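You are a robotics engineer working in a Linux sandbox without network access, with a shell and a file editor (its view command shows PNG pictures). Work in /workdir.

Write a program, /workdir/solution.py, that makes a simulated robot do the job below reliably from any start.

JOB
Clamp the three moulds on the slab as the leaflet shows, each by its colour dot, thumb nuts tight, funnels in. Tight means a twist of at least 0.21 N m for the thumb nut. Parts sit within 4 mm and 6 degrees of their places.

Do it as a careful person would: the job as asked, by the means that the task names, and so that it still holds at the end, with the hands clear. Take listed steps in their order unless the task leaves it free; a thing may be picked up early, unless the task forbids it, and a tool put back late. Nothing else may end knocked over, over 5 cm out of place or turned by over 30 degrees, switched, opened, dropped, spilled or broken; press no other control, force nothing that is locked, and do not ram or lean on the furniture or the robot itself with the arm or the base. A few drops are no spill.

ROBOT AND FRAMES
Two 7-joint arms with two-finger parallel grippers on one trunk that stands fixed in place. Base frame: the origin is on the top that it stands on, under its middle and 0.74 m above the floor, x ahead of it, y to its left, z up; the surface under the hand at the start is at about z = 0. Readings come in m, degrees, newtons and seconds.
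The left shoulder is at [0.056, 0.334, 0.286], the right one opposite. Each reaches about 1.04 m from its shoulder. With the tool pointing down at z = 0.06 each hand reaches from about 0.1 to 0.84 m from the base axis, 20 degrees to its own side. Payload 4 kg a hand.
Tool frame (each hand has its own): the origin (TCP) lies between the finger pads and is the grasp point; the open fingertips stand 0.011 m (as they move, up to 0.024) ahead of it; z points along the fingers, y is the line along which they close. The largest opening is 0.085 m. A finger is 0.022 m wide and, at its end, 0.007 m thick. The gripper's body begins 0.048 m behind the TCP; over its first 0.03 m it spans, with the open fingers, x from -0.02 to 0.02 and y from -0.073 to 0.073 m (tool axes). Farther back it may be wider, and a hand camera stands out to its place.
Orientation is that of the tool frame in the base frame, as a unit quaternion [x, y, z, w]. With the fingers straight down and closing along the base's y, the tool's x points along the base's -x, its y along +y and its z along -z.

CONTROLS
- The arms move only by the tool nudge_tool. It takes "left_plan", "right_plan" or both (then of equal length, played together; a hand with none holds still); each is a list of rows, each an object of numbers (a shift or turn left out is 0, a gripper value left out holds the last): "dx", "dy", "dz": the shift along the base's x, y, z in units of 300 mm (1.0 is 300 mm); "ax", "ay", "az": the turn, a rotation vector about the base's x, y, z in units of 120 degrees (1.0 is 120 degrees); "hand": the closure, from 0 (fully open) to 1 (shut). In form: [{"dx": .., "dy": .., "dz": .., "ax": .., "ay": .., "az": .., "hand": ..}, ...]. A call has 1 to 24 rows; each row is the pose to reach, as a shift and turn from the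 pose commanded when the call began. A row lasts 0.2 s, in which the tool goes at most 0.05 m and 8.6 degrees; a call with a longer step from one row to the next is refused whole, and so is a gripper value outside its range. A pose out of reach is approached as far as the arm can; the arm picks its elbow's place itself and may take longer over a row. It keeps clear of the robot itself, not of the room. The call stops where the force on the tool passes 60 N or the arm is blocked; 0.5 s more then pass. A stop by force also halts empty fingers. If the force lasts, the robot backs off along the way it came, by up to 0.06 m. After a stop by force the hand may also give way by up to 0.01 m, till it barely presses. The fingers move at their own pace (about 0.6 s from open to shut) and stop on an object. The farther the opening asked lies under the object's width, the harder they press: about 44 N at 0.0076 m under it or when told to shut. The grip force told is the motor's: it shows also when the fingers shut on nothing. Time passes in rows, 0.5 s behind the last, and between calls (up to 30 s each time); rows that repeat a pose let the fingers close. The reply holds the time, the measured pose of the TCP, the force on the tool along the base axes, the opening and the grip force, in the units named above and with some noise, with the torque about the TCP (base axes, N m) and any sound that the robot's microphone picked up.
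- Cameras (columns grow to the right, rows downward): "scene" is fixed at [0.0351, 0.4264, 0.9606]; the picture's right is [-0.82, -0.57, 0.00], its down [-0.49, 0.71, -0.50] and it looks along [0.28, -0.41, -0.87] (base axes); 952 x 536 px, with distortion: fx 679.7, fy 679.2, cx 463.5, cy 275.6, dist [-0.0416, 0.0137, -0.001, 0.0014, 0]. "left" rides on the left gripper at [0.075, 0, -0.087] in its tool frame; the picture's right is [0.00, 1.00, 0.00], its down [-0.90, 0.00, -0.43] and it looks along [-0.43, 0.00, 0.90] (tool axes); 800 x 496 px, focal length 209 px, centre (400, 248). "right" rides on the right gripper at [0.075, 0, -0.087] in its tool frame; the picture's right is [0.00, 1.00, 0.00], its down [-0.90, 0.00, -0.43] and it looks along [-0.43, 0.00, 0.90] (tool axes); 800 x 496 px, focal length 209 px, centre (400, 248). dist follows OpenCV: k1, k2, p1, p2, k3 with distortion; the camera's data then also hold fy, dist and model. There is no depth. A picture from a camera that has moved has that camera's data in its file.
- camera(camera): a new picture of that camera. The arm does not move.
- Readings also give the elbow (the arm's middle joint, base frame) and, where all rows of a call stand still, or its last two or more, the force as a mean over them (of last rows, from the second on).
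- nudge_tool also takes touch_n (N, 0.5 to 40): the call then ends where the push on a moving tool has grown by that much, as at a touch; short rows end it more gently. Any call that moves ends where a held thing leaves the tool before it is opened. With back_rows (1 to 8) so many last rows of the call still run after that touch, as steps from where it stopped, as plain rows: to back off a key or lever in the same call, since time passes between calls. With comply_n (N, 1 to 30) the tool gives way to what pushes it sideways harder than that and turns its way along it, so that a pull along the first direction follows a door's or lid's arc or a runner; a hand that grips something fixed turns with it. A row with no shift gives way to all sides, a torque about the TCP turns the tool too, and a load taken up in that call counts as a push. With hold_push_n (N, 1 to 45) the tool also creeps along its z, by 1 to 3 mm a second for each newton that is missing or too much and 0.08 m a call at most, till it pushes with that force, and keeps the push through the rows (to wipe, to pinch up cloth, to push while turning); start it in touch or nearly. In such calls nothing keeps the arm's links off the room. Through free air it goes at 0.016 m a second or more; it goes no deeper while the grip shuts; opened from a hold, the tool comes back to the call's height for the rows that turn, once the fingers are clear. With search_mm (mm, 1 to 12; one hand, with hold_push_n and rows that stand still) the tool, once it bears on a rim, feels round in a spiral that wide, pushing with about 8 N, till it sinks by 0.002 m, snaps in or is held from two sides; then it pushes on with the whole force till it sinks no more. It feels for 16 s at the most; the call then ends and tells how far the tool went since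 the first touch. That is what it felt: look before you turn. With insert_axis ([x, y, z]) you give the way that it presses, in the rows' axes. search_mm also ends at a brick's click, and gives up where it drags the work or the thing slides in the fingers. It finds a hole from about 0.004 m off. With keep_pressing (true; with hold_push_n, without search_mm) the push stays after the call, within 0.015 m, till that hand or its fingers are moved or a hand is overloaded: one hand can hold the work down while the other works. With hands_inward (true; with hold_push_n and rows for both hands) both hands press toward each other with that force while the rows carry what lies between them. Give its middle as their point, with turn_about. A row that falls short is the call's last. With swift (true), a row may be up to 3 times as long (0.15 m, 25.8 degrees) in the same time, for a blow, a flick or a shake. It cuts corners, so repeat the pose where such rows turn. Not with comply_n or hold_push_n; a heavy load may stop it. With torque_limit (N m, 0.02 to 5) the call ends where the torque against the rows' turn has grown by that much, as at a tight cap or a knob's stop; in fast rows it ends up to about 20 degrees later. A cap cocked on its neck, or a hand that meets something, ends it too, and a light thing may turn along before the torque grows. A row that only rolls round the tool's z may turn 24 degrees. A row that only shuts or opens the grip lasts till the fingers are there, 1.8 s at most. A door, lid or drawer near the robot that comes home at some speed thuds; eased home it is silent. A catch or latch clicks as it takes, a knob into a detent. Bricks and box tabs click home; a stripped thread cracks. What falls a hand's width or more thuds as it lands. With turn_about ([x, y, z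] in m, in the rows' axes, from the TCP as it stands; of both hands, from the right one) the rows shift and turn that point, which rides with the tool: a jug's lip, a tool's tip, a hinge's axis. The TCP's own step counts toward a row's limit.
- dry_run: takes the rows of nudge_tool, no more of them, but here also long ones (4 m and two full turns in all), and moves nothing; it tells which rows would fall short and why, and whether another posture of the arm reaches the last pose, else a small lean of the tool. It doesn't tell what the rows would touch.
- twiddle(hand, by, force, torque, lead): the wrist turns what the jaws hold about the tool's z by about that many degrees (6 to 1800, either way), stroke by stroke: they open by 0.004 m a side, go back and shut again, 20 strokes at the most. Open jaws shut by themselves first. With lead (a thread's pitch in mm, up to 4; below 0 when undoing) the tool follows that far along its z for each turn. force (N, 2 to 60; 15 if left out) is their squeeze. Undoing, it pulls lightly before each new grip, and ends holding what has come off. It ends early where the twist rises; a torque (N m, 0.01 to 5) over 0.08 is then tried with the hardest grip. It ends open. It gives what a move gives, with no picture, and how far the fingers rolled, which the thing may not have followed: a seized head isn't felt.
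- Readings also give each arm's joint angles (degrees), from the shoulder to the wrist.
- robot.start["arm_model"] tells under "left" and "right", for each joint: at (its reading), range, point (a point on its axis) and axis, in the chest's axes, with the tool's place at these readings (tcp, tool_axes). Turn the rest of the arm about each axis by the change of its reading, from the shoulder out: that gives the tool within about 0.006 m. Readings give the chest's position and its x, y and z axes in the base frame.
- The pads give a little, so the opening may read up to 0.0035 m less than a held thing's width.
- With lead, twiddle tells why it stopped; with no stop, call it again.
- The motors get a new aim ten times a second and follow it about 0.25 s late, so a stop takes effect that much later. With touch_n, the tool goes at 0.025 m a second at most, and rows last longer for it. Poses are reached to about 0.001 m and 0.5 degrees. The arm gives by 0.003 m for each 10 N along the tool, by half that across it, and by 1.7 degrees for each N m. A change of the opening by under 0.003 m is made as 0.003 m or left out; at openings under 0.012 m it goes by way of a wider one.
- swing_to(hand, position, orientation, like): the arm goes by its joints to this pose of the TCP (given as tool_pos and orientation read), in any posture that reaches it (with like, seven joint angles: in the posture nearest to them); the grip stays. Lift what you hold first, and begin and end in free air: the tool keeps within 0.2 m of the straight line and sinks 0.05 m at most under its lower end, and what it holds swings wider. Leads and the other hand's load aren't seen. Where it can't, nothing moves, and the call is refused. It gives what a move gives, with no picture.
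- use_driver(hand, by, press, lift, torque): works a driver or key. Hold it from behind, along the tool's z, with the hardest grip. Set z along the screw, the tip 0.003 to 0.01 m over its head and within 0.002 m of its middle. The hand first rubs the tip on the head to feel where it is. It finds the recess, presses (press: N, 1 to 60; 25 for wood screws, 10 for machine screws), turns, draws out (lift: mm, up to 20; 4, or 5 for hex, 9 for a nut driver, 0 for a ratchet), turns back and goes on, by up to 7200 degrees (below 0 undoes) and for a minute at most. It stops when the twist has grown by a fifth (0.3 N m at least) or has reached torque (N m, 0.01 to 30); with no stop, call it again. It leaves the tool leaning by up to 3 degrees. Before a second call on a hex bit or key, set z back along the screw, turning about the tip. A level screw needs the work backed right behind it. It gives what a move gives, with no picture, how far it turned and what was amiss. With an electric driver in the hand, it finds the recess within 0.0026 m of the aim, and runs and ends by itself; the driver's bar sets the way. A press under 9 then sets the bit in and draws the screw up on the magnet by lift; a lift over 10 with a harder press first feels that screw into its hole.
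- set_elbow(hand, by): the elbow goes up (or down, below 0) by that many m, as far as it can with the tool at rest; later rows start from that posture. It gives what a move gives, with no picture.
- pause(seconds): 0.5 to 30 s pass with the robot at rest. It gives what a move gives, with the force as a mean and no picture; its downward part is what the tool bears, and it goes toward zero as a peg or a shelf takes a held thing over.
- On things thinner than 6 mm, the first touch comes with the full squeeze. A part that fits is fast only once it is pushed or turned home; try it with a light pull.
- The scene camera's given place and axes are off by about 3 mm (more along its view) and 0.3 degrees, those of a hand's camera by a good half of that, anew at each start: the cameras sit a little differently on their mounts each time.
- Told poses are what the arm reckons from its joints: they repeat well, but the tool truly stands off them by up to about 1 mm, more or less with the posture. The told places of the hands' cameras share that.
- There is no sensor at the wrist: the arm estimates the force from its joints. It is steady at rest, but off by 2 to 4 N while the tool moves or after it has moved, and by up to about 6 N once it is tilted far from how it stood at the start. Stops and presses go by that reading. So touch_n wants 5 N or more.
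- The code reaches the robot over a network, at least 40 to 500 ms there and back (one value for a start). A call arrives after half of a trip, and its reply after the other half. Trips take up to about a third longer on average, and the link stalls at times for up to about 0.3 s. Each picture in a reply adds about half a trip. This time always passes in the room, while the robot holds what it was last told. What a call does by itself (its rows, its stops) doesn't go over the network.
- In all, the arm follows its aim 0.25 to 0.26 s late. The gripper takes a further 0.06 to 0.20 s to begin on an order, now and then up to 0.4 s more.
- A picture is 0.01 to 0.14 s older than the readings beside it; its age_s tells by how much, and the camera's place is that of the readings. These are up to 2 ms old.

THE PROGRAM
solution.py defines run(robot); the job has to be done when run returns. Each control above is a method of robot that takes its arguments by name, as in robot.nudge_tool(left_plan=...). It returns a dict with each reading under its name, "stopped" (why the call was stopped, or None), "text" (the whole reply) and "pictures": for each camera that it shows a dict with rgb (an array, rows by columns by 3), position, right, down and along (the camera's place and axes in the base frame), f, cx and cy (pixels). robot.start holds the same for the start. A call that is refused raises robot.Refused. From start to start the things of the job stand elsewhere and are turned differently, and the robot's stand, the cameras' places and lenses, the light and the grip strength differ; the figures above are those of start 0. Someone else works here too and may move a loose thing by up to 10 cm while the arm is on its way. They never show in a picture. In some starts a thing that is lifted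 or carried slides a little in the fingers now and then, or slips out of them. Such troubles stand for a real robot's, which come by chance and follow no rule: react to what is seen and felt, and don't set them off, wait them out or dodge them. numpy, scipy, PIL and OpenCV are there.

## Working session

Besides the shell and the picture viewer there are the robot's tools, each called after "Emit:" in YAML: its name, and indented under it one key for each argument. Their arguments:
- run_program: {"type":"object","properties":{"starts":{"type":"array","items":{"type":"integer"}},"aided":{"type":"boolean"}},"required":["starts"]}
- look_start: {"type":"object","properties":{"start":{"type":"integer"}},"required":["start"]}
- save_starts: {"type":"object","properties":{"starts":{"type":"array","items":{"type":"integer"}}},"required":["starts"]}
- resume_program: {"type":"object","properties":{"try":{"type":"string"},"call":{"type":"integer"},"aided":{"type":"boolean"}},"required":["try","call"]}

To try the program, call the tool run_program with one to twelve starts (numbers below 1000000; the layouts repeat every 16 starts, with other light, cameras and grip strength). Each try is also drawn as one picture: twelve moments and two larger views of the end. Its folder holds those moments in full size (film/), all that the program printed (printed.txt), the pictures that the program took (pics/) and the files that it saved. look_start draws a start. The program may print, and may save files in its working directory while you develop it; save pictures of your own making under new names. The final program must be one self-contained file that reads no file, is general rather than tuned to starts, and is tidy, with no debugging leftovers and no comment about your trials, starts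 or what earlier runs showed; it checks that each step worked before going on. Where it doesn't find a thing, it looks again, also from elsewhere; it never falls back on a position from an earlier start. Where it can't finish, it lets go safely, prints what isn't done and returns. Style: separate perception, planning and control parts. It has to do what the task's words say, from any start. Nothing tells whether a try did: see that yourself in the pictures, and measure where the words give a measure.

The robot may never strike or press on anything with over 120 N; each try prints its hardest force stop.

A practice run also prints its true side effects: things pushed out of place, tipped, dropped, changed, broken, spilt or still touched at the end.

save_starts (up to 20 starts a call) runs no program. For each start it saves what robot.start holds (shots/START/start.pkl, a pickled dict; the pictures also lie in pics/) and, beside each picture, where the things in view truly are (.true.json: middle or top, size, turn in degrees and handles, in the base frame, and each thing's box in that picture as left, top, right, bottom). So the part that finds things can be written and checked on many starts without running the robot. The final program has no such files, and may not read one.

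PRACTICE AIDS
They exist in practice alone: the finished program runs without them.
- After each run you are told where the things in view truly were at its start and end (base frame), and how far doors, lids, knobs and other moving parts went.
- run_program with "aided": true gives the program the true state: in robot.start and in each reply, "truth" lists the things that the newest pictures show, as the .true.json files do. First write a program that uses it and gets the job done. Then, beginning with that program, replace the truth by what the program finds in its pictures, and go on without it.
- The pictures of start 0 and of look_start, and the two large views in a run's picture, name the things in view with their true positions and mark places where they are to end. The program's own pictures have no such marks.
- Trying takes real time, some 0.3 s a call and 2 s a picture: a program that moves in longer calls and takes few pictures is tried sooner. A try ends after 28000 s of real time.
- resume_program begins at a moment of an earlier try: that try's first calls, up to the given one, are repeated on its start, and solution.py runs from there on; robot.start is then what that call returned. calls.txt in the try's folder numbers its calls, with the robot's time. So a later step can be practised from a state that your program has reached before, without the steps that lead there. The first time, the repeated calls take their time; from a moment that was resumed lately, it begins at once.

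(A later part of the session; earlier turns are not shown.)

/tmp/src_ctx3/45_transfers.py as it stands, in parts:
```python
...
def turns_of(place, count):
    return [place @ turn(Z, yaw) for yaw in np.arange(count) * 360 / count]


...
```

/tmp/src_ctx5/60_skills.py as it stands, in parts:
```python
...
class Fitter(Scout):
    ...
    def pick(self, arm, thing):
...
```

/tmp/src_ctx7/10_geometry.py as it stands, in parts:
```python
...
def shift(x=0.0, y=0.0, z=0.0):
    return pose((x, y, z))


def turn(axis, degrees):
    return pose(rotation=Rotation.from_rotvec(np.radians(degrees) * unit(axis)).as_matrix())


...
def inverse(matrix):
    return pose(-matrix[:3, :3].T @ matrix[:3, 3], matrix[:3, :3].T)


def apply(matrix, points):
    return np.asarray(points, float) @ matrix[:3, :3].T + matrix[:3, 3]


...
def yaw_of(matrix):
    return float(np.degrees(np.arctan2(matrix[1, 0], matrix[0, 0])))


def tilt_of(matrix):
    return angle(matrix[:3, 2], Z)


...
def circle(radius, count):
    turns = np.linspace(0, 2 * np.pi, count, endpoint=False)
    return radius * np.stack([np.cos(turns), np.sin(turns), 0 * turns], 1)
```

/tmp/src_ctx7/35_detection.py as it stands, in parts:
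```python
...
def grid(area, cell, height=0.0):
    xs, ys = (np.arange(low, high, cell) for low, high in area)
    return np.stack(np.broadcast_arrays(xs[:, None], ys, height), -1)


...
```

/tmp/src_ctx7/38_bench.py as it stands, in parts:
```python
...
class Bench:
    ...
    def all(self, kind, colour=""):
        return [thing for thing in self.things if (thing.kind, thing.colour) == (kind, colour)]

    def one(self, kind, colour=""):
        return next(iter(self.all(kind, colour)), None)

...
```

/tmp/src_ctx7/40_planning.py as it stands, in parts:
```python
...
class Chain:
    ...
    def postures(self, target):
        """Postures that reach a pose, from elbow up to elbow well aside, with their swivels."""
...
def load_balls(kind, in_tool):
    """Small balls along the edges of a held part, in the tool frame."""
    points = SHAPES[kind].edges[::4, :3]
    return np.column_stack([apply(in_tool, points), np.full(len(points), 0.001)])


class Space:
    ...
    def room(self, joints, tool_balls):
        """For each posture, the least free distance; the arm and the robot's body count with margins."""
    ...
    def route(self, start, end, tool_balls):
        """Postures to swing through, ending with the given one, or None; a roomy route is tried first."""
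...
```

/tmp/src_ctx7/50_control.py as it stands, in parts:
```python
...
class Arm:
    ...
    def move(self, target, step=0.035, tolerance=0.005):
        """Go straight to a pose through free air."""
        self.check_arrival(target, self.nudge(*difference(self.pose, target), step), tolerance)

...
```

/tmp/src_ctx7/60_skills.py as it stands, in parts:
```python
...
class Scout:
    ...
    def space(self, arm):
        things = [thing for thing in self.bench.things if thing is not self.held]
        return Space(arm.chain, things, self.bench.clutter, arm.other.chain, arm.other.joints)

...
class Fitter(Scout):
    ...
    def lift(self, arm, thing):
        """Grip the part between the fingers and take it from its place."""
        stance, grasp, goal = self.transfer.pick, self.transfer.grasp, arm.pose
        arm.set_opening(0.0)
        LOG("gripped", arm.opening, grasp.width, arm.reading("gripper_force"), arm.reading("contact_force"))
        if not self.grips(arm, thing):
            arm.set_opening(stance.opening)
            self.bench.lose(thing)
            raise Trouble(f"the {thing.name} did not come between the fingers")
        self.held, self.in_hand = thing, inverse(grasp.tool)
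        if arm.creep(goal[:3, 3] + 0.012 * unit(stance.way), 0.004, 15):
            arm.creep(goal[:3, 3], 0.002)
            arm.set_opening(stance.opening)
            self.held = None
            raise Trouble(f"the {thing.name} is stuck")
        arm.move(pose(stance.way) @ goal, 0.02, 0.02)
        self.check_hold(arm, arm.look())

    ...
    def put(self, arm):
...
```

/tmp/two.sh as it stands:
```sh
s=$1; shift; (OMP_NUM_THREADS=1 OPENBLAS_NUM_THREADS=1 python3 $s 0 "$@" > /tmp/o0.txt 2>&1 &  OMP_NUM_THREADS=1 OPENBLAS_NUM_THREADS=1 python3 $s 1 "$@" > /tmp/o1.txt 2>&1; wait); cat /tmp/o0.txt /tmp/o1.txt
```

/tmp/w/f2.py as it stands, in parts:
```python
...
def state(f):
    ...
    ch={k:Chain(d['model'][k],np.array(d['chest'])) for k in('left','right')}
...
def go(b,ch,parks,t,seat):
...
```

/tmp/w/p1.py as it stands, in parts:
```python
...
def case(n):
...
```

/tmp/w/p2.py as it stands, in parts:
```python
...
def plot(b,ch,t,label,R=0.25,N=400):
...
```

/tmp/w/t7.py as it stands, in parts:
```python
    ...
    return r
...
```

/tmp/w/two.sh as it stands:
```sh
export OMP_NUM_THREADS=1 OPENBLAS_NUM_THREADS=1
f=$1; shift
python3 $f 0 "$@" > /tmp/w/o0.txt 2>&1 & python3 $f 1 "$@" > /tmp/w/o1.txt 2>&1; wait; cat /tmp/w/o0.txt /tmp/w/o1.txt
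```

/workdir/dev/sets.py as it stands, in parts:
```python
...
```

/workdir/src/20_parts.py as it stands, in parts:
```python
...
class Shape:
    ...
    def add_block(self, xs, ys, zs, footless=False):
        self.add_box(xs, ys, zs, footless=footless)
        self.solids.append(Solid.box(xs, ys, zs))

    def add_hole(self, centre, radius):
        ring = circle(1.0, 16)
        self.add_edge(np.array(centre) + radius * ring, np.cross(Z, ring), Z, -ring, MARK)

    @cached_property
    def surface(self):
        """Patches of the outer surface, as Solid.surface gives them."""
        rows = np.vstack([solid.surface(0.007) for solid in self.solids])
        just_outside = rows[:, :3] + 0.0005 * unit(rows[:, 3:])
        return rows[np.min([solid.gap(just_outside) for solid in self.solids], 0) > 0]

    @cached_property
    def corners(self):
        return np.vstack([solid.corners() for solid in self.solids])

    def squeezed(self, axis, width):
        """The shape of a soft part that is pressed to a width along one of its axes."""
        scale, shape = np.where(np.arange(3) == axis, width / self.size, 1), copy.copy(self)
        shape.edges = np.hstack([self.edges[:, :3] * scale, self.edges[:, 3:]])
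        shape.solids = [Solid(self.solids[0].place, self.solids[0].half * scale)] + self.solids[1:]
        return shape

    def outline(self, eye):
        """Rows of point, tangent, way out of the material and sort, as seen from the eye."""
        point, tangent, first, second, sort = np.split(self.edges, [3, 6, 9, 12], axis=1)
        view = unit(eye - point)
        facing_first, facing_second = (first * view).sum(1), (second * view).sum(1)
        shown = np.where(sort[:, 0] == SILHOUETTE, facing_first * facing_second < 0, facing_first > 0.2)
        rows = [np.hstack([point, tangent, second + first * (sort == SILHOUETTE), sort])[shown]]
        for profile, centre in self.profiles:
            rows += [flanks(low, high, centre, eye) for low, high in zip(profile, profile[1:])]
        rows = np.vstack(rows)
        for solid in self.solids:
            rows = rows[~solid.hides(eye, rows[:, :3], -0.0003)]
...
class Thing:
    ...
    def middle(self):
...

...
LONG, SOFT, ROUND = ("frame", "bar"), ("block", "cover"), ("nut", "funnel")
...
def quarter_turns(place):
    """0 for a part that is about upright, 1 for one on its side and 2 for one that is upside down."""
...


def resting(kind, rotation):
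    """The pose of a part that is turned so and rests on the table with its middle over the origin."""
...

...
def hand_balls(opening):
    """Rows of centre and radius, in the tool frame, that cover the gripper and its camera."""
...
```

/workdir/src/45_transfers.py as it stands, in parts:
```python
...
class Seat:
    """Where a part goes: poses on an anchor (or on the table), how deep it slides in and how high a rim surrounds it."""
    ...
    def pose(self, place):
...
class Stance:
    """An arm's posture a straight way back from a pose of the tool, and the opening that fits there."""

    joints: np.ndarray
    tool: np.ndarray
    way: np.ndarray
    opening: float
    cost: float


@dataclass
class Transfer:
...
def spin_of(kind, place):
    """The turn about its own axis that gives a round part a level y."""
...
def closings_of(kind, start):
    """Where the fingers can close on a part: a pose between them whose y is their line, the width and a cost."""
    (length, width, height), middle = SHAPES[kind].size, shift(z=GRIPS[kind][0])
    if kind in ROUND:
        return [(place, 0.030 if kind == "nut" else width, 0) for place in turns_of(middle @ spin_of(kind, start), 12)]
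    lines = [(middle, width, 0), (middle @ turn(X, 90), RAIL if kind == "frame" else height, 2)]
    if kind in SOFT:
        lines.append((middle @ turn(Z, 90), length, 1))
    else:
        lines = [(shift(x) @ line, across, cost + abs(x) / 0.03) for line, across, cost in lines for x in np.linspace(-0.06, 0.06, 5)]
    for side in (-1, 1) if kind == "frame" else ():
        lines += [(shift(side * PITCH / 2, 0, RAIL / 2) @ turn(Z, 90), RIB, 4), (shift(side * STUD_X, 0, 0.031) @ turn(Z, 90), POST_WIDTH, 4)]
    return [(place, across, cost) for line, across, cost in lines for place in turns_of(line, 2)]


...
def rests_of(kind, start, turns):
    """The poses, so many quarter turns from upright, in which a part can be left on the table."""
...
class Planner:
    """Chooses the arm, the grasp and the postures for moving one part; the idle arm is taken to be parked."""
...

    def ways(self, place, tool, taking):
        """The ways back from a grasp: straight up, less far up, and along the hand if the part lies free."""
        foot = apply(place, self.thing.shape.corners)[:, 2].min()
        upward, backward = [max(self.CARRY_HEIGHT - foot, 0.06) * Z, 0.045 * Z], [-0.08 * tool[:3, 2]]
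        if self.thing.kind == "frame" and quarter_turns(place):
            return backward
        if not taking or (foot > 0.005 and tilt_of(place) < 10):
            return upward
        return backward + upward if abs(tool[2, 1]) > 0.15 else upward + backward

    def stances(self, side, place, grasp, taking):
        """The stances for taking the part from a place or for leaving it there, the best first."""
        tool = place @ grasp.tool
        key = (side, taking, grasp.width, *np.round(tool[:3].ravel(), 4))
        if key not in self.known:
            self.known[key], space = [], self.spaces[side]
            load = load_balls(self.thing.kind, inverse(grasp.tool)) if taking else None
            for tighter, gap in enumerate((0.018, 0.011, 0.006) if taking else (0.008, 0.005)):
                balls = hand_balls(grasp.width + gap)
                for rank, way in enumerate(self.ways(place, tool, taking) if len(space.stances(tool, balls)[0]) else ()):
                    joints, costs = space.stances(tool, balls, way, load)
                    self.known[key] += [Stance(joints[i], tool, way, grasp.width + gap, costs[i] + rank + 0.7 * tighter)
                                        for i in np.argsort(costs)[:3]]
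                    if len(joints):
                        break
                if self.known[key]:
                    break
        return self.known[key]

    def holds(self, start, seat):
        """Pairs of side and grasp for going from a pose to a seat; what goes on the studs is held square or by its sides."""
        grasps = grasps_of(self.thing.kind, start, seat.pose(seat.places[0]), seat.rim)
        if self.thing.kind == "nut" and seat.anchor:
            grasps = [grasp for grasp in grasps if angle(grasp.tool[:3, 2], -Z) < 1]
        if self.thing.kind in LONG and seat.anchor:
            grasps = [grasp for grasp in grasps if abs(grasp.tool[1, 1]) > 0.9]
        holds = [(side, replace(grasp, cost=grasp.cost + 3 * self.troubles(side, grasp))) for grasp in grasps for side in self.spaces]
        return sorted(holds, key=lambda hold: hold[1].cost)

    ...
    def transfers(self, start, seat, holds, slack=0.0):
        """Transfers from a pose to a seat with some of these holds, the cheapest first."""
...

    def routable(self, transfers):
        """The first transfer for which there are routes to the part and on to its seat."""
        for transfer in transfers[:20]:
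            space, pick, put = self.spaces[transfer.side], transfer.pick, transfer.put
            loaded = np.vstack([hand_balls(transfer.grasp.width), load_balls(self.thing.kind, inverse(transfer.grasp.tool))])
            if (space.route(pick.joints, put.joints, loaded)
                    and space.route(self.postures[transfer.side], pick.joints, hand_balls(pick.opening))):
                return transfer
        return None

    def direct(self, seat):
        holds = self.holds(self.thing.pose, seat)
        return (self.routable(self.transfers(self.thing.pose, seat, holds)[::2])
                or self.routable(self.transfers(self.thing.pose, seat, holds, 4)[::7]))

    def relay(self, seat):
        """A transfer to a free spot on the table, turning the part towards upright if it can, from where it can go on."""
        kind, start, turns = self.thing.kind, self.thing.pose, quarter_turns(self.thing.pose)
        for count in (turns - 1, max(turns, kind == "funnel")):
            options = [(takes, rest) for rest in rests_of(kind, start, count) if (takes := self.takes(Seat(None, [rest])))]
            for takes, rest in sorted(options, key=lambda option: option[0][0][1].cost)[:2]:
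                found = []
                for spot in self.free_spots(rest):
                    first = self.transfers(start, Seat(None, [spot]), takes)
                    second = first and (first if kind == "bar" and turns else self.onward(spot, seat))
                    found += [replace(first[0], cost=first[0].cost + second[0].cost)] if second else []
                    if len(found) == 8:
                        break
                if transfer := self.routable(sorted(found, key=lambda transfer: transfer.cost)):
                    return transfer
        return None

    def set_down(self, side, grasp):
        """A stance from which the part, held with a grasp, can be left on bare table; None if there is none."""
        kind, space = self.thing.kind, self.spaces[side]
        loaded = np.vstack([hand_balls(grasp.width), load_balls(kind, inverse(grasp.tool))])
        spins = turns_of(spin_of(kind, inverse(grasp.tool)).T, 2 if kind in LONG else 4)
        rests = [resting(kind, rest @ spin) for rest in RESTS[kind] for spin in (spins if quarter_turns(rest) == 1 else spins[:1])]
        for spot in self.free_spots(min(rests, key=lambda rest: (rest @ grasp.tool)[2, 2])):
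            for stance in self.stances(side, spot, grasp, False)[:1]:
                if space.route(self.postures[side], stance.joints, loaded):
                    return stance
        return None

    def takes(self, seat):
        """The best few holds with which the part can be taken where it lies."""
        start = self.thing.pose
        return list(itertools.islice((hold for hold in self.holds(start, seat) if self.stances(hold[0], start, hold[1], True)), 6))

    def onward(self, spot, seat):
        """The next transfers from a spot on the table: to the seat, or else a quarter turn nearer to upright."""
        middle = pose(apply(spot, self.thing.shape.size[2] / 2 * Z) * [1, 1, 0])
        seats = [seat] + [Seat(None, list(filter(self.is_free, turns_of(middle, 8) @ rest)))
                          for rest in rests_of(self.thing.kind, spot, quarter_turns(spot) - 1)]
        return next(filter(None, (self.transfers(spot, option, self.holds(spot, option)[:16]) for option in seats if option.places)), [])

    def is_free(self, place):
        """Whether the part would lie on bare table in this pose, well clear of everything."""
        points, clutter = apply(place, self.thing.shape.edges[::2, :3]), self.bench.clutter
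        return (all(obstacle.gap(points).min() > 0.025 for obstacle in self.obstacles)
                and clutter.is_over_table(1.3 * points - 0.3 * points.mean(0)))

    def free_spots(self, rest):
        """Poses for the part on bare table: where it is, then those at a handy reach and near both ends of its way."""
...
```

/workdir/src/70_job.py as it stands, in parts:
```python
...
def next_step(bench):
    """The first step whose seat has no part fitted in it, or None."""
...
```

View /tmp/a.png

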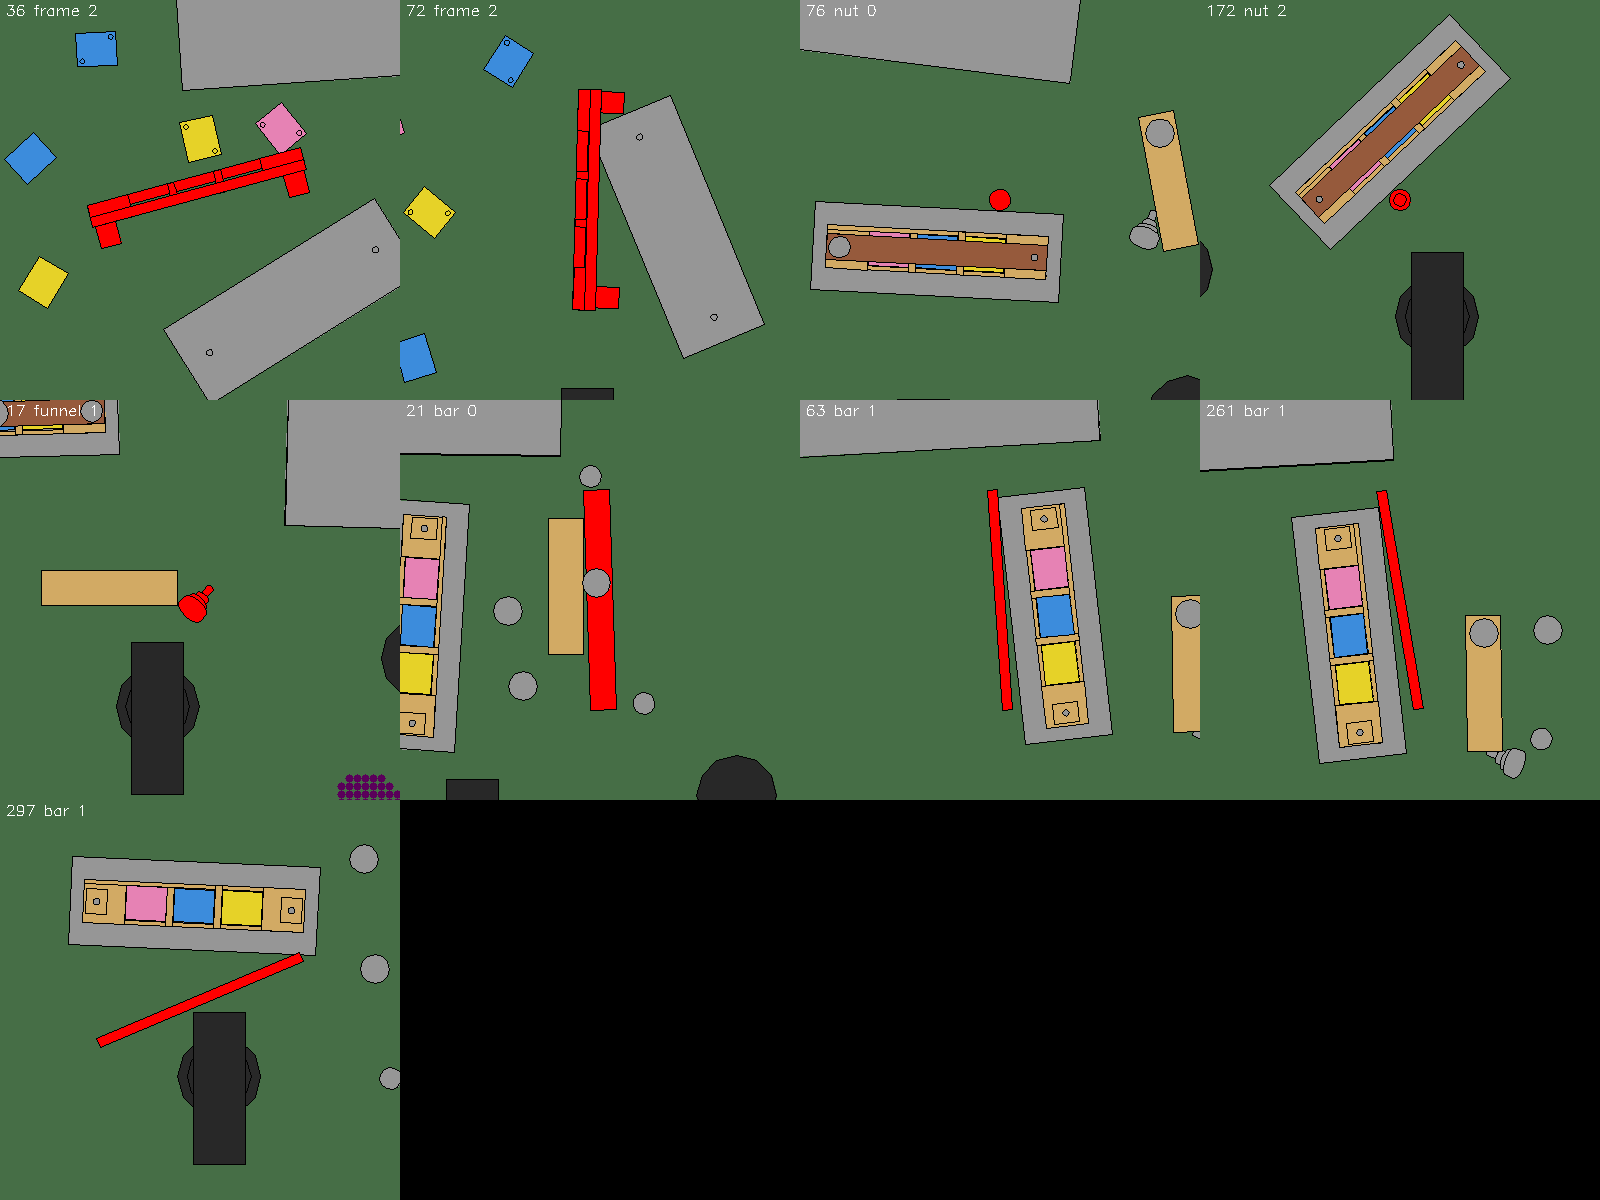

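```bash
cd /workdir; pkill -f p1.py; python3 - <<'EOF'
def sub(f,a,b):
    s=open(f).read(); assert s.count(a)==1,(f,a,s.count(a)); open(f,'w').write(s.replace(a,b))
T='src/45_transfers.py'
sub(T,'''    way: np.ndarray
    opening: float
    cost: float
''','''    way: np.ndarray
    opening: float
    cost: float
    way_out: np.ndarray  # by which a part is taken from there
    joints_out: np.ndarray  # the posture at its end
''')
sub(T,'''        return [(place, 0.030 if kind == "nut" else width, 0) for place in turns_of(middle @ spin_of(kind, start), 12)]
''','''        places = turns_of(middle @ spin_of(kind, start), 24 if kind == "nut" else 12)
        return [(place, 0.030 if kind == "nut" else width, 2 * (kind == "nut" and index % 2)) for index, place in enumerate(places)]
''')
sub(T,'''        lines = [(shift(x) @ line, across, cost + abs(x) / 0.03) for line, across, cost in lines for x in np.linspace(-0.06, 0.06, 5)]
''','''        lines += [(shift(y=side * width / 2) @ lines[1][0], lines[1][1], 4) for side in (-1, 1)]
        lines = [(shift(x) @ line, across, cost + abs(x) / 0.03) for line, across, cost in lines for x in np.linspace(-0.12, 0.12, 9)]
''')
sub(T,'''if abs(grasp.tool[1, 1]) > 0.9]''','''if abs(grasp.tool[1, 1]) > 0.9 and abs(grasp.tool[0, 3]) < 0.08]''')
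sub(T,'''            self.known[key], space = [], self.spaces[side]
            load = load_balls(self.thing.kind, inverse(grasp.tool)) if taking else None
            for tighter, gap in enumerate((0.018, 0.011, 0.006) if taking else (0.008, 0.005)):
                balls = hand_balls(grasp.width + gap)
                for rank, way in enumerate(self.ways(place, tool, taking) if len(space.stances(tool, balls)[0]) else ()):
                    joints, costs = space.stances(tool, balls, way, load)
                    self.known[key] += [Stance(joints[i], tool, way, grasp.width + gap, costs[i] + rank + 0.7 * tighter)
                                        for i in np.argsort(costs)[:3]]
                    if len(joints):
                        break
                if self.known[key]:
                    break
        return self.known[key]
''','''            self.known[key] = self.find_stances(self.spaces[side], place, grasp, taking)
        return self.known[key]

    def find_stances(self, space, place, grasp, taking):
        """Stances with the widest opening and the plainest ways that fit; a long part may be drawn out sideways."""
        tool, load = place @ grasp.tool, load_balls(self.thing.kind, inverse(grasp.tool)) if taking else None
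        ways = [(way, way) for way in self.ways(place, tool, taking)]
        ways += [(ways[0][0], way_out) for way_out in circle(0.05, 8) + 0.05 * Z] * (taking and self.thing.kind in LONG)
        for tighter, gap in enumerate((0.018, 0.011, 0.006) if taking else (0.008, 0.005)):
            balls = hand_balls(grasp.width + gap)
            for rank, (way, way_out) in enumerate(ways if len(space.stances(tool, balls)[0]) else ()):
                ends, costs = space.stances(tool, balls, way_out, load)
                starts = space.stances(tool, balls, way)[0] if len(ends) and way is not way_out else ends
                if len(starts):
                    costs += (rank if way is way_out else 4) + 0.7 * tighter
                    return [Stance(starts[np.abs(starts - ends[i]).max(1).argmin()], tool, way, grasp.width + gap, costs[i], way_out, ends[i])
                            for i in np.argsort(costs)[:3]]
        return []
''')
sub(T,"space.route(pick.joints, put.joints, loaded)","space.route(pick.joints_out, put.joints, loaded)")
S='src/60_skills.py'
sub(S,"arm.move(pose(stance.way) @ goal, 0.02, 0.02)","arm.move(pose(stance.way_out) @ goal, 0.02, 0.02)")
EOF
cat >> /tmp/w/f3.py <<'EOF'
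EOF
cat > /tmp/w/f4.py <<'EOF'
__name__='x'
exec(open('/tmp/w/f2.py').read())
b,ch,parks,d=state('/workdir/runs/021_start245/s007.pkl'); t=b.one('frame')
t.pose=shift(0.157,-0.018)@turn(Z,144)@resting('frame',turn(X,108))
print(go(b,ch,parks,t,next_step(b)[2]))
EOF
python3 /tmp/w/f4.py; timeout 500 bash /tmp/w/two.sh /tmp/w/p1.py 36 72 76 172 17 21 63 261 297
```

```text
r w12 at[0, -9, 6] c22.5 l18/18 ->t108 68s; l w26 at[-122, -8, 26] c12.2 l48/60 ->t0 6s; r w54 at[0, 0, 3] c0.5 l0/0 ->t0 1s
36 166 frame 2 touch [0.398 0.259 0.022] r w26 at[122, 9, 31] c18.2 l18/18 ->t108 21s; r w26 at[122, 9, 31] c17.8 l18/18 ->t108 37s; r w26 at[122, 9, 31] c17.8 l18/18 ->t108 37s; r w26 at[122, 9, 31] c17.8 l18/18 ->t108 36s; r w26 at[122, 9, 31] c17.8 l18/18 ->t108 34s
76 169 nut 0 touch [ 0.33  -0.096  0.008] l w30 at[0, 0, 4] c2.4 l0/0 ->t0 1s
17 171 funnel 1 touch [ 0.133 -0.053  0.013] FAIL 15s
63 167 bar 1 touch [0.359 0.033 0.016] r w12 at[0, 7, 6] c17.7 l0/32 ->t122 7s; r w32 at[0, 0, 3] c0.5 l0/0 ->t0 1s
297 163 bar 1 touch [0.096 0.024 0.016] r w12 at[-58, -6, 4] c26.6 l15/35 ->t122 12s; r w32 at[-58, 0, 5] c4.5 l15/15 ->t0 3s
72 175 frame 2 free [ 0.315 -0.016  0.022] FAIL 21s
172 165 nut 2 free [0.146 0.046 0.009] r w30 at[0, 0, 13] c9.3 l0/0 ->t180 19s; l w30 at[-1, 2, 5] c12.4 l45/45 ->t90 21s; l w30 at[-1, 2, 12] c6.5 l45/45 ->t0 9s; r w30 at[0, 0, 4] c0.6 l0/0 ->t0 3s
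21 164 bar 0 touch [ 0.304 -0.159  0.006] l w32 at[90, 0, 3] c4.1 l0/0 ->t0 10s; r w32 at[0, 0, 3] c0.5 l0/0 ->t0 1s
261 167 bar 1 touch [ 0.383 -0.099  0.016] r w12 at[0, 7, 6] c16.3 l0/32 ->t122 6s; r w32 at[0, 0, 3] c0.4 l0/0 ->t0 1s
```

```bash
cd /workdir; cat > /tmp/w/p3.py <<'EOF'
exec(open('/tmp/w/p2.py').read())
s,b,ch,parks,t,seat,ri,on,k=case((72,36)[int(sys.argv[1])])
if sys.argv[1]=='1':
  for _ in range(2):
    P=Planner(b,ch,parks,dict(parks),t); tr=P.relay(seat); t.pose=tr.seat.pose(tr.place); print(t.middle.round(3),t.pose[:3,2].round(2))
P=Planner(b,ch,parks,dict(parks),t); turns=1
for count in (0,1):
    for rest in rests_of('frame',t.pose,count):
        takes=P.takes(Seat(None,[rest])); print(count,[(s[0],round(g.width*1e3),(g.tool[:3,3]*1e3).round().tolist()) for s,g in takes])
        if not takes: continue
        spots=list(P.free_spots(rest)); firsts=[(sp,P.transfers(t.pose,Seat(None,[sp]),takes)) for sp in spots[:60]]; firsts=[f for f in firsts if f[1]]
        print(' spots',len(spots),'first',len(firsts)); ok=[f for f in firsts[:12] if P.onward(f[0],seat)]; print(' onward',len(ok),'routable',[bool(P.routable(f[1][:1])) for f in ok[:4]])
EOF
timeout 560 bash /tmp/w/two.sh /tmp/w/p3.py
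```

```text
0 [('l', 9, [30.0, -14.0, 24.0])]
 spots 38 first 0
 onward 0 routable []
1 []
1 [('l', 26, [122.0, -15.0, 31.0]), ('r', 26, [122.0, -15.0, 31.0]), ('l', 26, [122.0, -15.0, 31.0]), ('r', 26, [122.0, -15.0, 31.0]), ('l', 12, [-0.0, -16.0, 6.0]), ('r', 12, [-0.0, -16.0, 6.0])]
 spots 19 first 19
 onward 0 routable []
[ 0.15  -0.07   0.022] [-0.88  0.36 -0.31]
[ 0.15  -0.07   0.022] [-0.88  0.36 -0.31]
0 [('l', 26, [-122.0, -13.0, 39.0]), ('r', 26, [-122.0, -13.0, 39.0]), ('l', 26, [-122.0, -13.0, 39.0]), ('r', 26, [-122.0, -13.0, 39.0]), ('l', 26, [-122.0, -11.0, 42.0]), ('r', 26, [-122.0, -11.0, 42.0])]
 spots 41 first 30
 onward 12 routable [False, False, False, False]
1 []
1 [('l', 26, [-122.0, -15.0, 31.0]), ('l', 26, [122.0, -15.0, 31.0]), ('r', 26, [122.0, -15.0, 31.0]), ('l', 26, [-122.0, -15.0, 31.0]), ('l', 26, [122.0, -15.0, 31.0]), ('r', 26, [122.0, -15.0, 31.0])]
 spots 27 first 22
 onward 8 routable [True, False, True, True]
```

```bash
cd /workdir; cat > /tmp/w/p3.py <<'EOF'
exec(open('/tmp/w/p2.py').read())
s,b,ch,parks,t,seat,ri,on,k=case((72,36)[int(sys.argv[1])])
if sys.argv[1]=='1':
    P=Planner(b,ch,parks,dict(parks),t); tr=P.relay(seat); t.pose=tr.seat.pose(tr.place); print(t.middle.round(3),t.pose[:3,2].round(2))
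    P=Planner(b,ch,parks,dict(parks),t); rest=rests_of('frame',t.pose,0)[0]; takes=P.takes(Seat(None,[rest]))
    for sp in list(P.free_spots(rest))[:12]:
        for tr in P.transfers(t.pose,Seat(None,[sp]),takes)[:1]:
            space=P.spaces[tr.side]; loaded=np.vstack([hand_balls(tr.grasp.width), load_balls('frame', inverse(tr.grasp.tool))])
            print(tr.side,sp[:2,3].round(2),round(yaw_of(sp)),np.degrees(tr.pick.joints).round(),np.degrees(tr.put.joints).round(),space.room(np.array([tr.pick.joints_out,tr.put.joints]),loaded).round(4),bool(space.route(tr.pick.joints_out,tr.put.joints,loaded)),bool(space.route(parks[tr.side],tr.pick.joints,hand_balls(tr.pick.opening))),flush=True)
else:
    P=Planner(b,ch,parks,dict(parks),t); rest=rests_of('frame',t.pose,1)[1]; up=rests_of('frame',t.pose,0)[0]
    for sp in list(P.free_spots(rest)):
        middle=pose(apply(sp,0.023*Z)*[1,1,0]); opt=Seat(None,list(filter(P.is_free,turns_of(middle,8)@up)))
        print(middle[:2,3].round(2),sp[:2,2].round(2),len(opt.places),len(P.holds(sp,Seat(None,[up]))),[len(P.stances(s_,sp,g,True)) for s_,g in P.holds(sp,Seat(None,[up]))])
    cv2.imwrite('/tmp/a.png',plot(b,ch,t,'',0.6,800))
EOF
timeout 560 bash /tmp/w/two.sh /tmp/w/p3.py
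```

```text
[0.23 0.05] [-0.36  0.88] 2 32 [0, 0, 0, 0, 0, 0, 0, 0, 0, 0, 0, 0, 0, 0, 0, 0, 0, 0, 0, 0, 0, 0, 0, 0, 0, 0, 0, 0, 0, 0, 0, 0]
[0.23 0.05] [-0.   -0.95] 2 32 [3, 0, 0, 0, 0, 0, 0, 0, 0, 0, 0, 0, 0, 0, 0, 0, 0, 0, 0, 0, 0, 0, 0, 0, 0, 0, 0, 0, 0, 0, 0, 0]
[0.23 0.05] [ 0.36 -0.88] 2 32 [3, 3, 0, 0, 0, 0, 0, 0, 3, 0, 0, 0, 0, 0, 0, 0, 0, 0, 0, 0, 0, 0, 0, 0, 0, 0, 0, 0, 0, 0, 0, 0]
[0.35 0.05] [-0.36 -0.88] 0 32 [3, 0, 0, 0, 0, 0, 0, 0, 3, 0, 0, 0, 3, 0, 3, 0, 0, 0, 0, 0, 0, 0, 0, 0, 0, 0, 0, 0, 0, 0, 0, 0]
[0.15 0.05] [-0.88  0.36] 0 32 [0, 0, 0, 0, 0, 0, 0, 0, 0, 0, 0, 0, 0, 0, 0, 0, 0, 0, 0, 0, 0, 0, 0, 0, 0, 0, 0, 0, 0, 0, 0, 0]
[0.15 0.05] [ 0.88 -0.36] 0 32 [3, 3, 3, 3, 3, 3, 3, 3, 3, 3, 3, 3, 0, 0, 0, 0, 3, 3, 0, 0, 3, 3, 0, 0, 3, 3, 0, 0, 0, 0, 0, 0]
[ 0.19 -0.03] [-0.36  0.88] 0 32 [0, 0, 0, 0, 0, 0, 0, 0, 0, 0, 0, 0, 0, 0, 0, 0, 0, 0, 0, 0, 0, 0, 0, 0, 0, 0, 0, 0, 0, 0, 0, 0]
[0.39 0.13] [ 0.36 -0.88] 0 32 [3, 3, 3, 3, 3, 3, 3, 3, 3, 3, 0, 0, 3, 3, 0, 0, 0, 3, 0, 0, 0, 0, 0, 0, 0, 0, 0, 0, 0, 0, 0, 0]
[ 0.39 -0.19] [-0.36  0.88] 0 32 [3, 3, 0, 0, 3, 3, 0, 0, 0, 0, 0, 0, 3, 3, 3, 3, 0, 0, 0, 0, 0, 0, 0, 0, 0, 0, 0, 0, 0, 0, 0, 0]
[ 0.39 -0.19] [ 0.36 -0.88] 0 32 [0, 3, 0, 0, 0, 3, 0, 0, 0, 0, 0, 0, 0, 0, 0, 0, 0, 0, 0, 0, 0, 0, 0, 0, 0, 0, 0, 0, 0, 0, 0, 0]
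[0.19 0.13] [-0.95  0.  ] 0 32 [0, 0, 0, 0, 0, 0, 0, 0, 0, 3, 0, 3, 0, 0, 0, 0, 0, 0, 0, 0, 0, 0, 0, 0, 0, 1, 0, 0, 0, 0, 0, 0]
[0.19 0.13] [ 0.88 -0.36] 0 32 [3, 3, 3, 3, 3, 3, 3, 3, 3, 3, 3, 3, 3, 3, 0, 0, 3, 3, 0, 0, 0, 0, 0, 0, 3, 3, 0, 0, 0, 0, 0, 0]
[0.43 0.05] [0.67 0.67] 0 32 [3, 0, 3, 0, 3, 0, 0, 0, 3, 0, 3, 0, 0, 0, 0, 0, 3, 0, 0, 0, 0, 0, 0, 0, 0, 0, 0, 0, 0, 0, 0, 0]
[ 0.31 -0.23] [-0.36  0.88] 0 32 [3, 3, 0, 0, 0, 0, 0, 0, 3, 3, 0, 0, 0, 0, 0, 0, 0, 0, 0, 0, 0, 0, 0, 0, 0, 0, 0, 0, 0, 0, 0, 0]
[ 0.31 -0.23] [ 0.36 -0.88] 0 32 [0, 0, 0, 0, 0, 3, 0, 0, 0, 3, 0, 0, 0, 0, 0, 0, 0, 0, 0, 0, 0, 0, 0, 0, 0, 0, 0, 0, 0, 0, 0, 0]
[0.31 0.13] [-0.36  0.88] 0 32 [0, 0, 0, 0, 0, 0, 0, 0, 0, 0, 0, 0, 0, 0, 0, 0, 0, 0, 0, 0, 0, 0, 0, 0, 0, 0, 0, 0, 0, 0, 0, 0]
[ 0.47 -0.11] [-0.88  0.36] 0 32 [0, 0, 0, 0, 3, 0, 0, 0, 0, 0, 0, 0, 3, 3, 3, 3, 0, 0, 0, 0, 0, 0, 0, 0, 0, 0, 0, 0, 0, 3, 0, 0]
[0.51 0.21] [-0.36  0.88] 0 32 [3, 0, 3, 0, 0, 0, 0, 0, 3, 0, 3, 0, 0, 0, 0, 0, 0, 0, 0, 0, 0, 0, 0, 0, 3, 0, 0, 0, 0, 0, 0, 0]
[0.51 0.21] [ 0.36 -0.88] 0 32 [3, 3, 0, 0, 0, 0, 0, 0, 3, 3, 3, 3, 3, 3, 3, 3, 0, 0, 0, 0, 0, 0, 0, 0, 0, 0, 0, 0, 0, 3, 0, 0]
[ 0.15  -0.07   0.022] [-0.88  0.36 -0.31]
left [ 0.15 -0.07] 68 [ 146.   63.   28.  100.   46.   53. -145.] [ 67.  60.  -0.  53. -30. 101. -41.] [0.0028 0.0131] False False
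left [ 0.15 -0.07] 90 [142.  52.  33. 104.  36.  41.  54.] [ 54.  63.  -0.  59. -45.  99. 136.] [0.0133 0.0359] False False
left [ 0.15 -0.07] 112 [ 146.   63.   28.  100.   46.   53. -145.] [ 51.  47.   1.  83. -46.  74. -50.] [ 0.0028 -0.0035] False False
right [ 0.15 -0.07] -112 [ 146.   58.   15.  112.   12.   70. -164.] [ 98.  39.  -2. 101.  40.  73.  35.] [0.0028 0.0328] False False
left [0.15 0.09] -68 [142.  52.  33. 104.  36.  41.  54.] [ 148.   39.   20.  132.   17.   66. -162.] [0.0133 0.0376] False False
left [ 0.15 -0.15] 112 [ 146.   63.   28.  100.   46.   53. -145.] [ 56.  54.   1.  66. -46.  77. -60.] [ 0.0028 -0.007 ] False False
```

View /tmp/a.png

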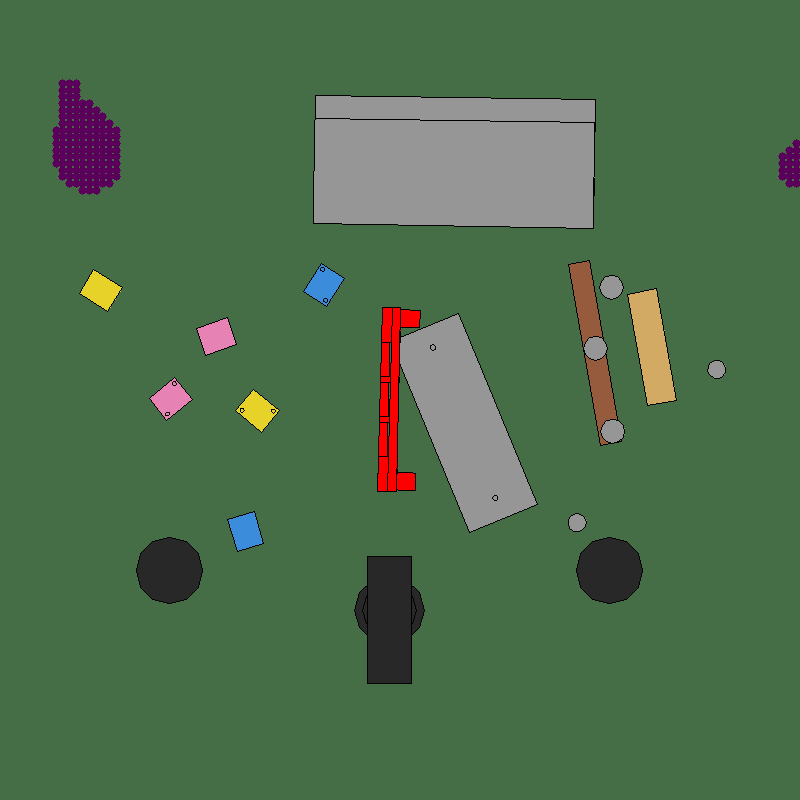

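```bash
cd /workdir; python3 - <<'EOF'
def sub(f,a,b):
    s=open(f).read(); assert s.count(a)==1,(f,a,s.count(a)); open(f,'w').write(s.replace(a,b))
T='src/45_transfers.py'
s=open(T).read()
i=s.index('    def routable(self'); j=s.index('    def direct(self')
s=s[:i]+'''    @cache
    def can_come(self, side, pick):
        """Whether the empty hand has a route to a stance."""
        return bool(self.spaces[side].route(self.postures[side], pick.joints, hand_balls(pick.opening)))

    def routable(self, transfers):
        """The first transfer for which there are routes to the part and on to its seat."""
        for transfer in transfers[:20]:
            side, pick, grasp = transfer.side, transfer.pick, transfer.grasp
            loaded = np.vstack([hand_balls(grasp.width), load_balls(self.thing.kind, inverse(grasp.tool))])
            if self.can_come(side, pick) and self.spaces[side].route(pick.joints_out, transfer.put.joints, loaded):
                return transfer
        return None

'''+s[j:]
i=s.index('    def relay(self'); j=s.index('    def set_down(self')
s=s[:i]+'''    def relay(self, seat):
        """A transfer to a free spot on the table, turning the part towards upright if it can, from where it can go on."""
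        kind, start, turns = self.thing.kind, self.thing.pose, quarter_turns(self.thing.pose)
        for count in (turns - 1, max(turns, kind == "funnel")):
            options = [(takes, rest) for rest in rests_of(kind, start, count) if (takes := self.takes(Seat(None, [rest])))]
            for takes, rest in sorted(options, key=lambda option: option[0][0][1].cost)[:2]:
                stopovers = self.stopovers(takes, rest, seat)
                for _ in range(3):
                    for first, second in sorted(itertools.islice(stopovers, 8), key=lambda pair: pair[0][0].cost + pair[1][0].cost):
                        if (transfer := self.routable(first[:2])) and self.routable(second[:6:2]):
                            return transfer
        return None

    def stopovers(self, takes, rest, seat):
        """For each free spot that will do, the transfers to it and those on from it."""
        will_tip = self.thing.kind == "bar" and tilt_of(rest) > 1
        for spot in self.free_spots(rest):
            if first := self.transfers(self.thing.pose, Seat(None, [spot]), takes):
                if second := first if will_tip else self.onward(spot, seat):
                    yield first, second

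'''+s[j:]
i=s.index('    def takes(self'); j=s.index('    def is_free(self')
s=s[:i]+'''    def takes(self, seat):
        """The best few holds with which the part can be taken where it lies."""
        holds = ((side, grasp) for side, grasp in self.holds(self.thing.pose, seat)
                 if any(self.can_come(side, pick) for pick in self.stances(side, self.thing.pose, grasp, True)[:1]))
        return list(itertools.islice(holds, 8))

    def onward(self, spot, seat):
        """The next transfers from a spot on the table: to the seat, or else a quarter turn nearer to upright."""
        turned = (Seat(None, self.free_spots(rest)[:24]) for rest in rests_of(self.thing.kind, spot, quarter_turns(spot) - 1))
        seats = (option for option in itertools.chain([seat], turned) if option.places)
        return next(filter(None, (self.transfers(spot, option, self.holds(spot, option)[:16]) for option in seats)), [])

'''+s[j:]
open(T,'w').write(s)
EOF
sed -n '/def is_free/,$p' src/45_transfers.py
```

```text
    def is_free(self, place):
        """Whether the part would lie on bare table in this pose, well clear of everything."""
        points, clutter = apply(place, self.thing.shape.edges[::2, :3]), self.bench.clutter
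        return (all(obstacle.gap(points).min() > 0.025 for obstacle in self.obstacles)
                and clutter.is_over_table(1.3 * points - 0.3 * points.mean(0)))

    def free_spots(self, rest):
        """Poses for the part on bare table: where it is, then those at a handy reach and near both ends of its way."""
        spots, slab = grid(((0.15, 0.66), (-0.55, 0.56)), 0.04).reshape(-1, 3), self.bench.one("slab")
        room = np.min([obstacle.gap(spots + 0.01 * Z) for obstacle in self.obstacles], 0)
        reach = np.min([np.abs(np.linalg.norm((spots - space.chain.shoulder)[:, :2], axis=1) - 0.4) for space in self.spaces.values()], 0)
        costs = (np.linalg.norm(spots - self.thing.middle, axis=1) + np.linalg.norm(spots - slab.middle, axis=1)
                 + 2 * reach - 5 * np.minimum(room, 0.1))
        chosen = []
        for spot in [self.thing.middle * [1, 1, 0], *spots[np.argsort(costs)]]:
            if len(chosen) < 12 and all(np.linalg.norm(spot - other) > 0.07 for other in chosen):
                places = list(filter(self.is_free, turns_of(pose(spot), 16 if self.thing.kind in LONG else 8) @ rest))
                chosen += [spot] * bool(places)
                yield from places
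```

```bash
cd /workdir; python3 - <<'EOF'
def sub(f,a,b):
    s=open(f).read(); assert s.count(a)==1,(f,a,s.count(a)); open(f,'w').write(s.replace(a,b))
T='src/45_transfers.py'
sub(T,'''    @cache
    def can_come(self, side, pick):
        """Whether the empty hand has a route to a stance."""
        return bool(self.spaces[side].route(self.postures[side], pick.joints, hand_balls(pick.opening)))
''','''    def can_come(self, side, pick):
        """Whether the empty hand has a route to a stance."""
        return self.recall(pick, lambda: bool(self.spaces[side].route(self.postures[side], pick.joints, hand_balls(pick.opening))))
''')
sub(T,'''        tool = place @ grasp.tool
        key = (side, taking, grasp.width, *np.round(tool[:3].ravel(), 4))
        if key not in self.known:
            self.known[key] = self.find_stances(self.spaces[side], place, grasp, taking)
        return self.known[key]
''','''        key = (side, taking, grasp.width, *np.round(place @ grasp.tool, 4).flat)
        return self.recall(key, lambda: self.find_stances(self.spaces[side], place, grasp, taking))
''')
sub(T,'''    def ways(self, place''','''    def recall(self, key, work_out):
        if key not in self.known:
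            self.known[key] = work_out()
        return self.known[key]

    def ways(self, place''')
sub(T,'''        turned = (Seat(None, self.free_spots(rest)[:24]) for rest in rests_of(self.thing.kind, spot, quarter_turns(spot) - 1))
''','''        kind = self.thing.kind
        turned = (Seat(None, list(itertools.islice(self.free_spots(rest, spot), 24 if kind in LONG else 8)))
                  for rest in rests_of(kind, spot, quarter_turns(spot) - 1))
''')
sub(T,"for spot in self.free_spots(rest):","for spot in self.free_spots(rest, self.thing.pose):")
sub(T,"self.free_spots(min(rests, key=lambda rest: (rest @ grasp.tool)[2, 2])):","self.free_spots(min(rests, key=lambda rest: (rest @ grasp.tool)[2, 2]), self.thing.pose):")
s=open(T).read()
i=s.index('    def free_spots(self')
s=s[:i]+'''    @cached_property
    def spots(self):
        """Points on the table; those in the open, at a handy reach and near both ends of the part's way come first."""
        spots, slab = grid(((0.15, 0.66), (-0.55, 0.56)), 0.04).reshape(-1, 3), self.bench.one("slab")
        room = np.min([obstacle.gap(spots + 0.01 * Z) for obstacle in self.obstacles], 0)
        reach = np.min([np.abs(np.linalg.norm((spots - space.chain.shoulder)[:, :2], axis=1) - 0.4) for space in self.spaces.values()], 0)
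        costs = (np.linalg.norm(spots - self.thing.middle, axis=1) + np.linalg.norm(spots - slab.middle, axis=1)
                 + 2 * reach - 5 * np.minimum(room, 0.1))
        return spots[np.argsort(costs)]

    def free_spots(self, rest, start):
        """Poses for the part on bare table, first where it starts from."""
        chosen, yaws = [], 16 if self.thing.kind in LONG else 8
        for spot in [replace(self.thing, pose=start).middle * [1, 1, 0], *self.spots]:
            if len(chosen) < 12 and all(np.linalg.norm(spot - other) > 0.07 for other in chosen):
                places = turns_of(pose(spot), yaws) @ rest
                places = self.recall(places[0].round(4).tobytes(), lambda: list(filter(self.is_free, places)))
                chosen += [spot] * bool(places)
                yield from places


'''
open(T,'w').write(s)
EOF
timeout 570 bash /tmp/w/two.sh /tmp/w/p1.py 36 72 76 172 17 21 63 261 297 || cat /tmp/w/o?.txt
```

```text
36 166 frame 2 touch [0.398 0.259 0.022] l w26 at[-122, 9, 31] c6.2 l18/18 ->t108 18s; l w26 at[-122, 8, 26] c11.8 l48/60 ->t0 8s; l w54 at[2, 0, 5] c1.6 l15/15 ->t0 2s
76 169 nut 0 touch [ 0.33  -0.096  0.008] l w30 at[0, 0, 4] c2.4 l0/0 ->t0 1s
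17 171 funnel 1 touch [ 0.133 -0.053  0.013] FAIL 14s
63 167 bar 1 touch [0.359 0.033 0.016] r w12 at[0, 7, 6] c8.9 l0/32 ->t122 8s; r w32 at[0, 0, 3] c0.5 l0/0 ->t0 1s
297 163 bar 1 touch [0.096 0.024 0.016] r w12 at[-58, -6, 4] c13.3 l15/35 ->t122 16s; r w32 at[-58, 0, 5] c4.5 l15/15 ->t0 3s
72 175 frame 2 free [ 0.315 -0.016  0.022] l w26 at[122, 9, 31] c5.9 l18/18 ->t108 53s; r w26 at[-122, 8, 26] c11.6 l48/60 ->t0 7s; l w54 at[0, 0, 3] c0.5 l0/0 ->t0 1s
172 165 nut 2 free [0.146 0.046 0.009] r w30 at[0, 0, 13] c2.8 l0/0 ->t180 22s; l w30 at[-1, 2, 5] c6.5 l45/45 ->t90 24s; l w30 at[-1, 2, 12] c5.9 l45/45 ->t0 9s; r w30 at[0, 0, 4] c0.6 l0/0 ->t0 3s
21 164 bar 0 touch [ 0.304 -0.159  0.006] l w32 at[90, 0, 3] c3.6 l0/0 ->t0 10s; r w32 at[0, 0, 3] c0.5 l0/0 ->t0 1s
261 167 bar 1 touch [ 0.383 -0.099  0.016] r w12 at[0, 7, 6] c8.1 l0/32 ->t122 7s; r w32 at[0, 0, 3] c0.4 l0/0 ->t0 1s
```

```bash
cd /workdir; cat /tmp/both.sh /tmp/f7.py; time (bash /tmp/both.sh /tmp/t7.py | python3 /tmp/f7.py)
```

```text
export OMP_NUM_THREADS=1 OPENBLAS_NUM_THREADS=1; (python3 $1 $(seq 160 167) > /tmp/a.txt 2>&1 &  python3 $1 $(seq 168 175) > /tmp/b.txt 2>&1; wait); cat /tmp/a.txt /tmp/b.txt
import sys,re
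for l in sys.stdin:
    s,_,r=l.partition(' '); print(s,'; '.join(x for x in r.strip().split('; ') if not re.search(r' c[0-3]\.\d l(0/0|15/15) \ds',x) or 'RELAY' in x))
160 ffun l c3.5 l33/30 6s
161 pblo l c4.1 l15/15 1s; RELAY ffun l c4.1 l7/9 40s; ffun l c3.7 l36/30 15s
162 ffun l c1.5 l15/15 10s; ffun r c3.8 l35/30 3s
163 RELAY bblo r c3.7 l15/15 13s; bbar r c3.9 l30/30 2s; RELAY nnut l c1.9 l15/15 28s; RELAY nnut l c3.0 l15/15 13s; ffun l c3.6 l34/30 3s
164 yblo r c4.3 l15/15 4s
165 pcov l c3.7 l30/30 1s; RELAY nnut l c2.8 l15/15 9s
166 
167 ffun l c10.7 l28/60 3s
168 ycov l c4.7 l30/30 1s
169 RELAY nnut r c2.2 l15/15 11s; ffun l c6.1 l52/15 6s
170 bcov l c3.9 l30/30 1s; ycov l c4.1 l30/30 1s
171 yblo r c4.1 l30/30 1s; ycov r c6.0 l30/30 5s; RELAY nnut r c0.6 l0/0 15s; ffun r c4.4 l22/45 6s; RELAY ffun l c9.5 l36/15 54s; ffun r c5.8 l45/45 3s
172 
173 pcov r c3.8 l30/30 2s; ffun l c7.1 l33/45 2s
174 
175 bcov r c4.1 l15/15 2s; RELAY nnut l c4.5 l30/30 11s
real	5m3.665s
user	9m41.846s
sys	0m0.946s
```

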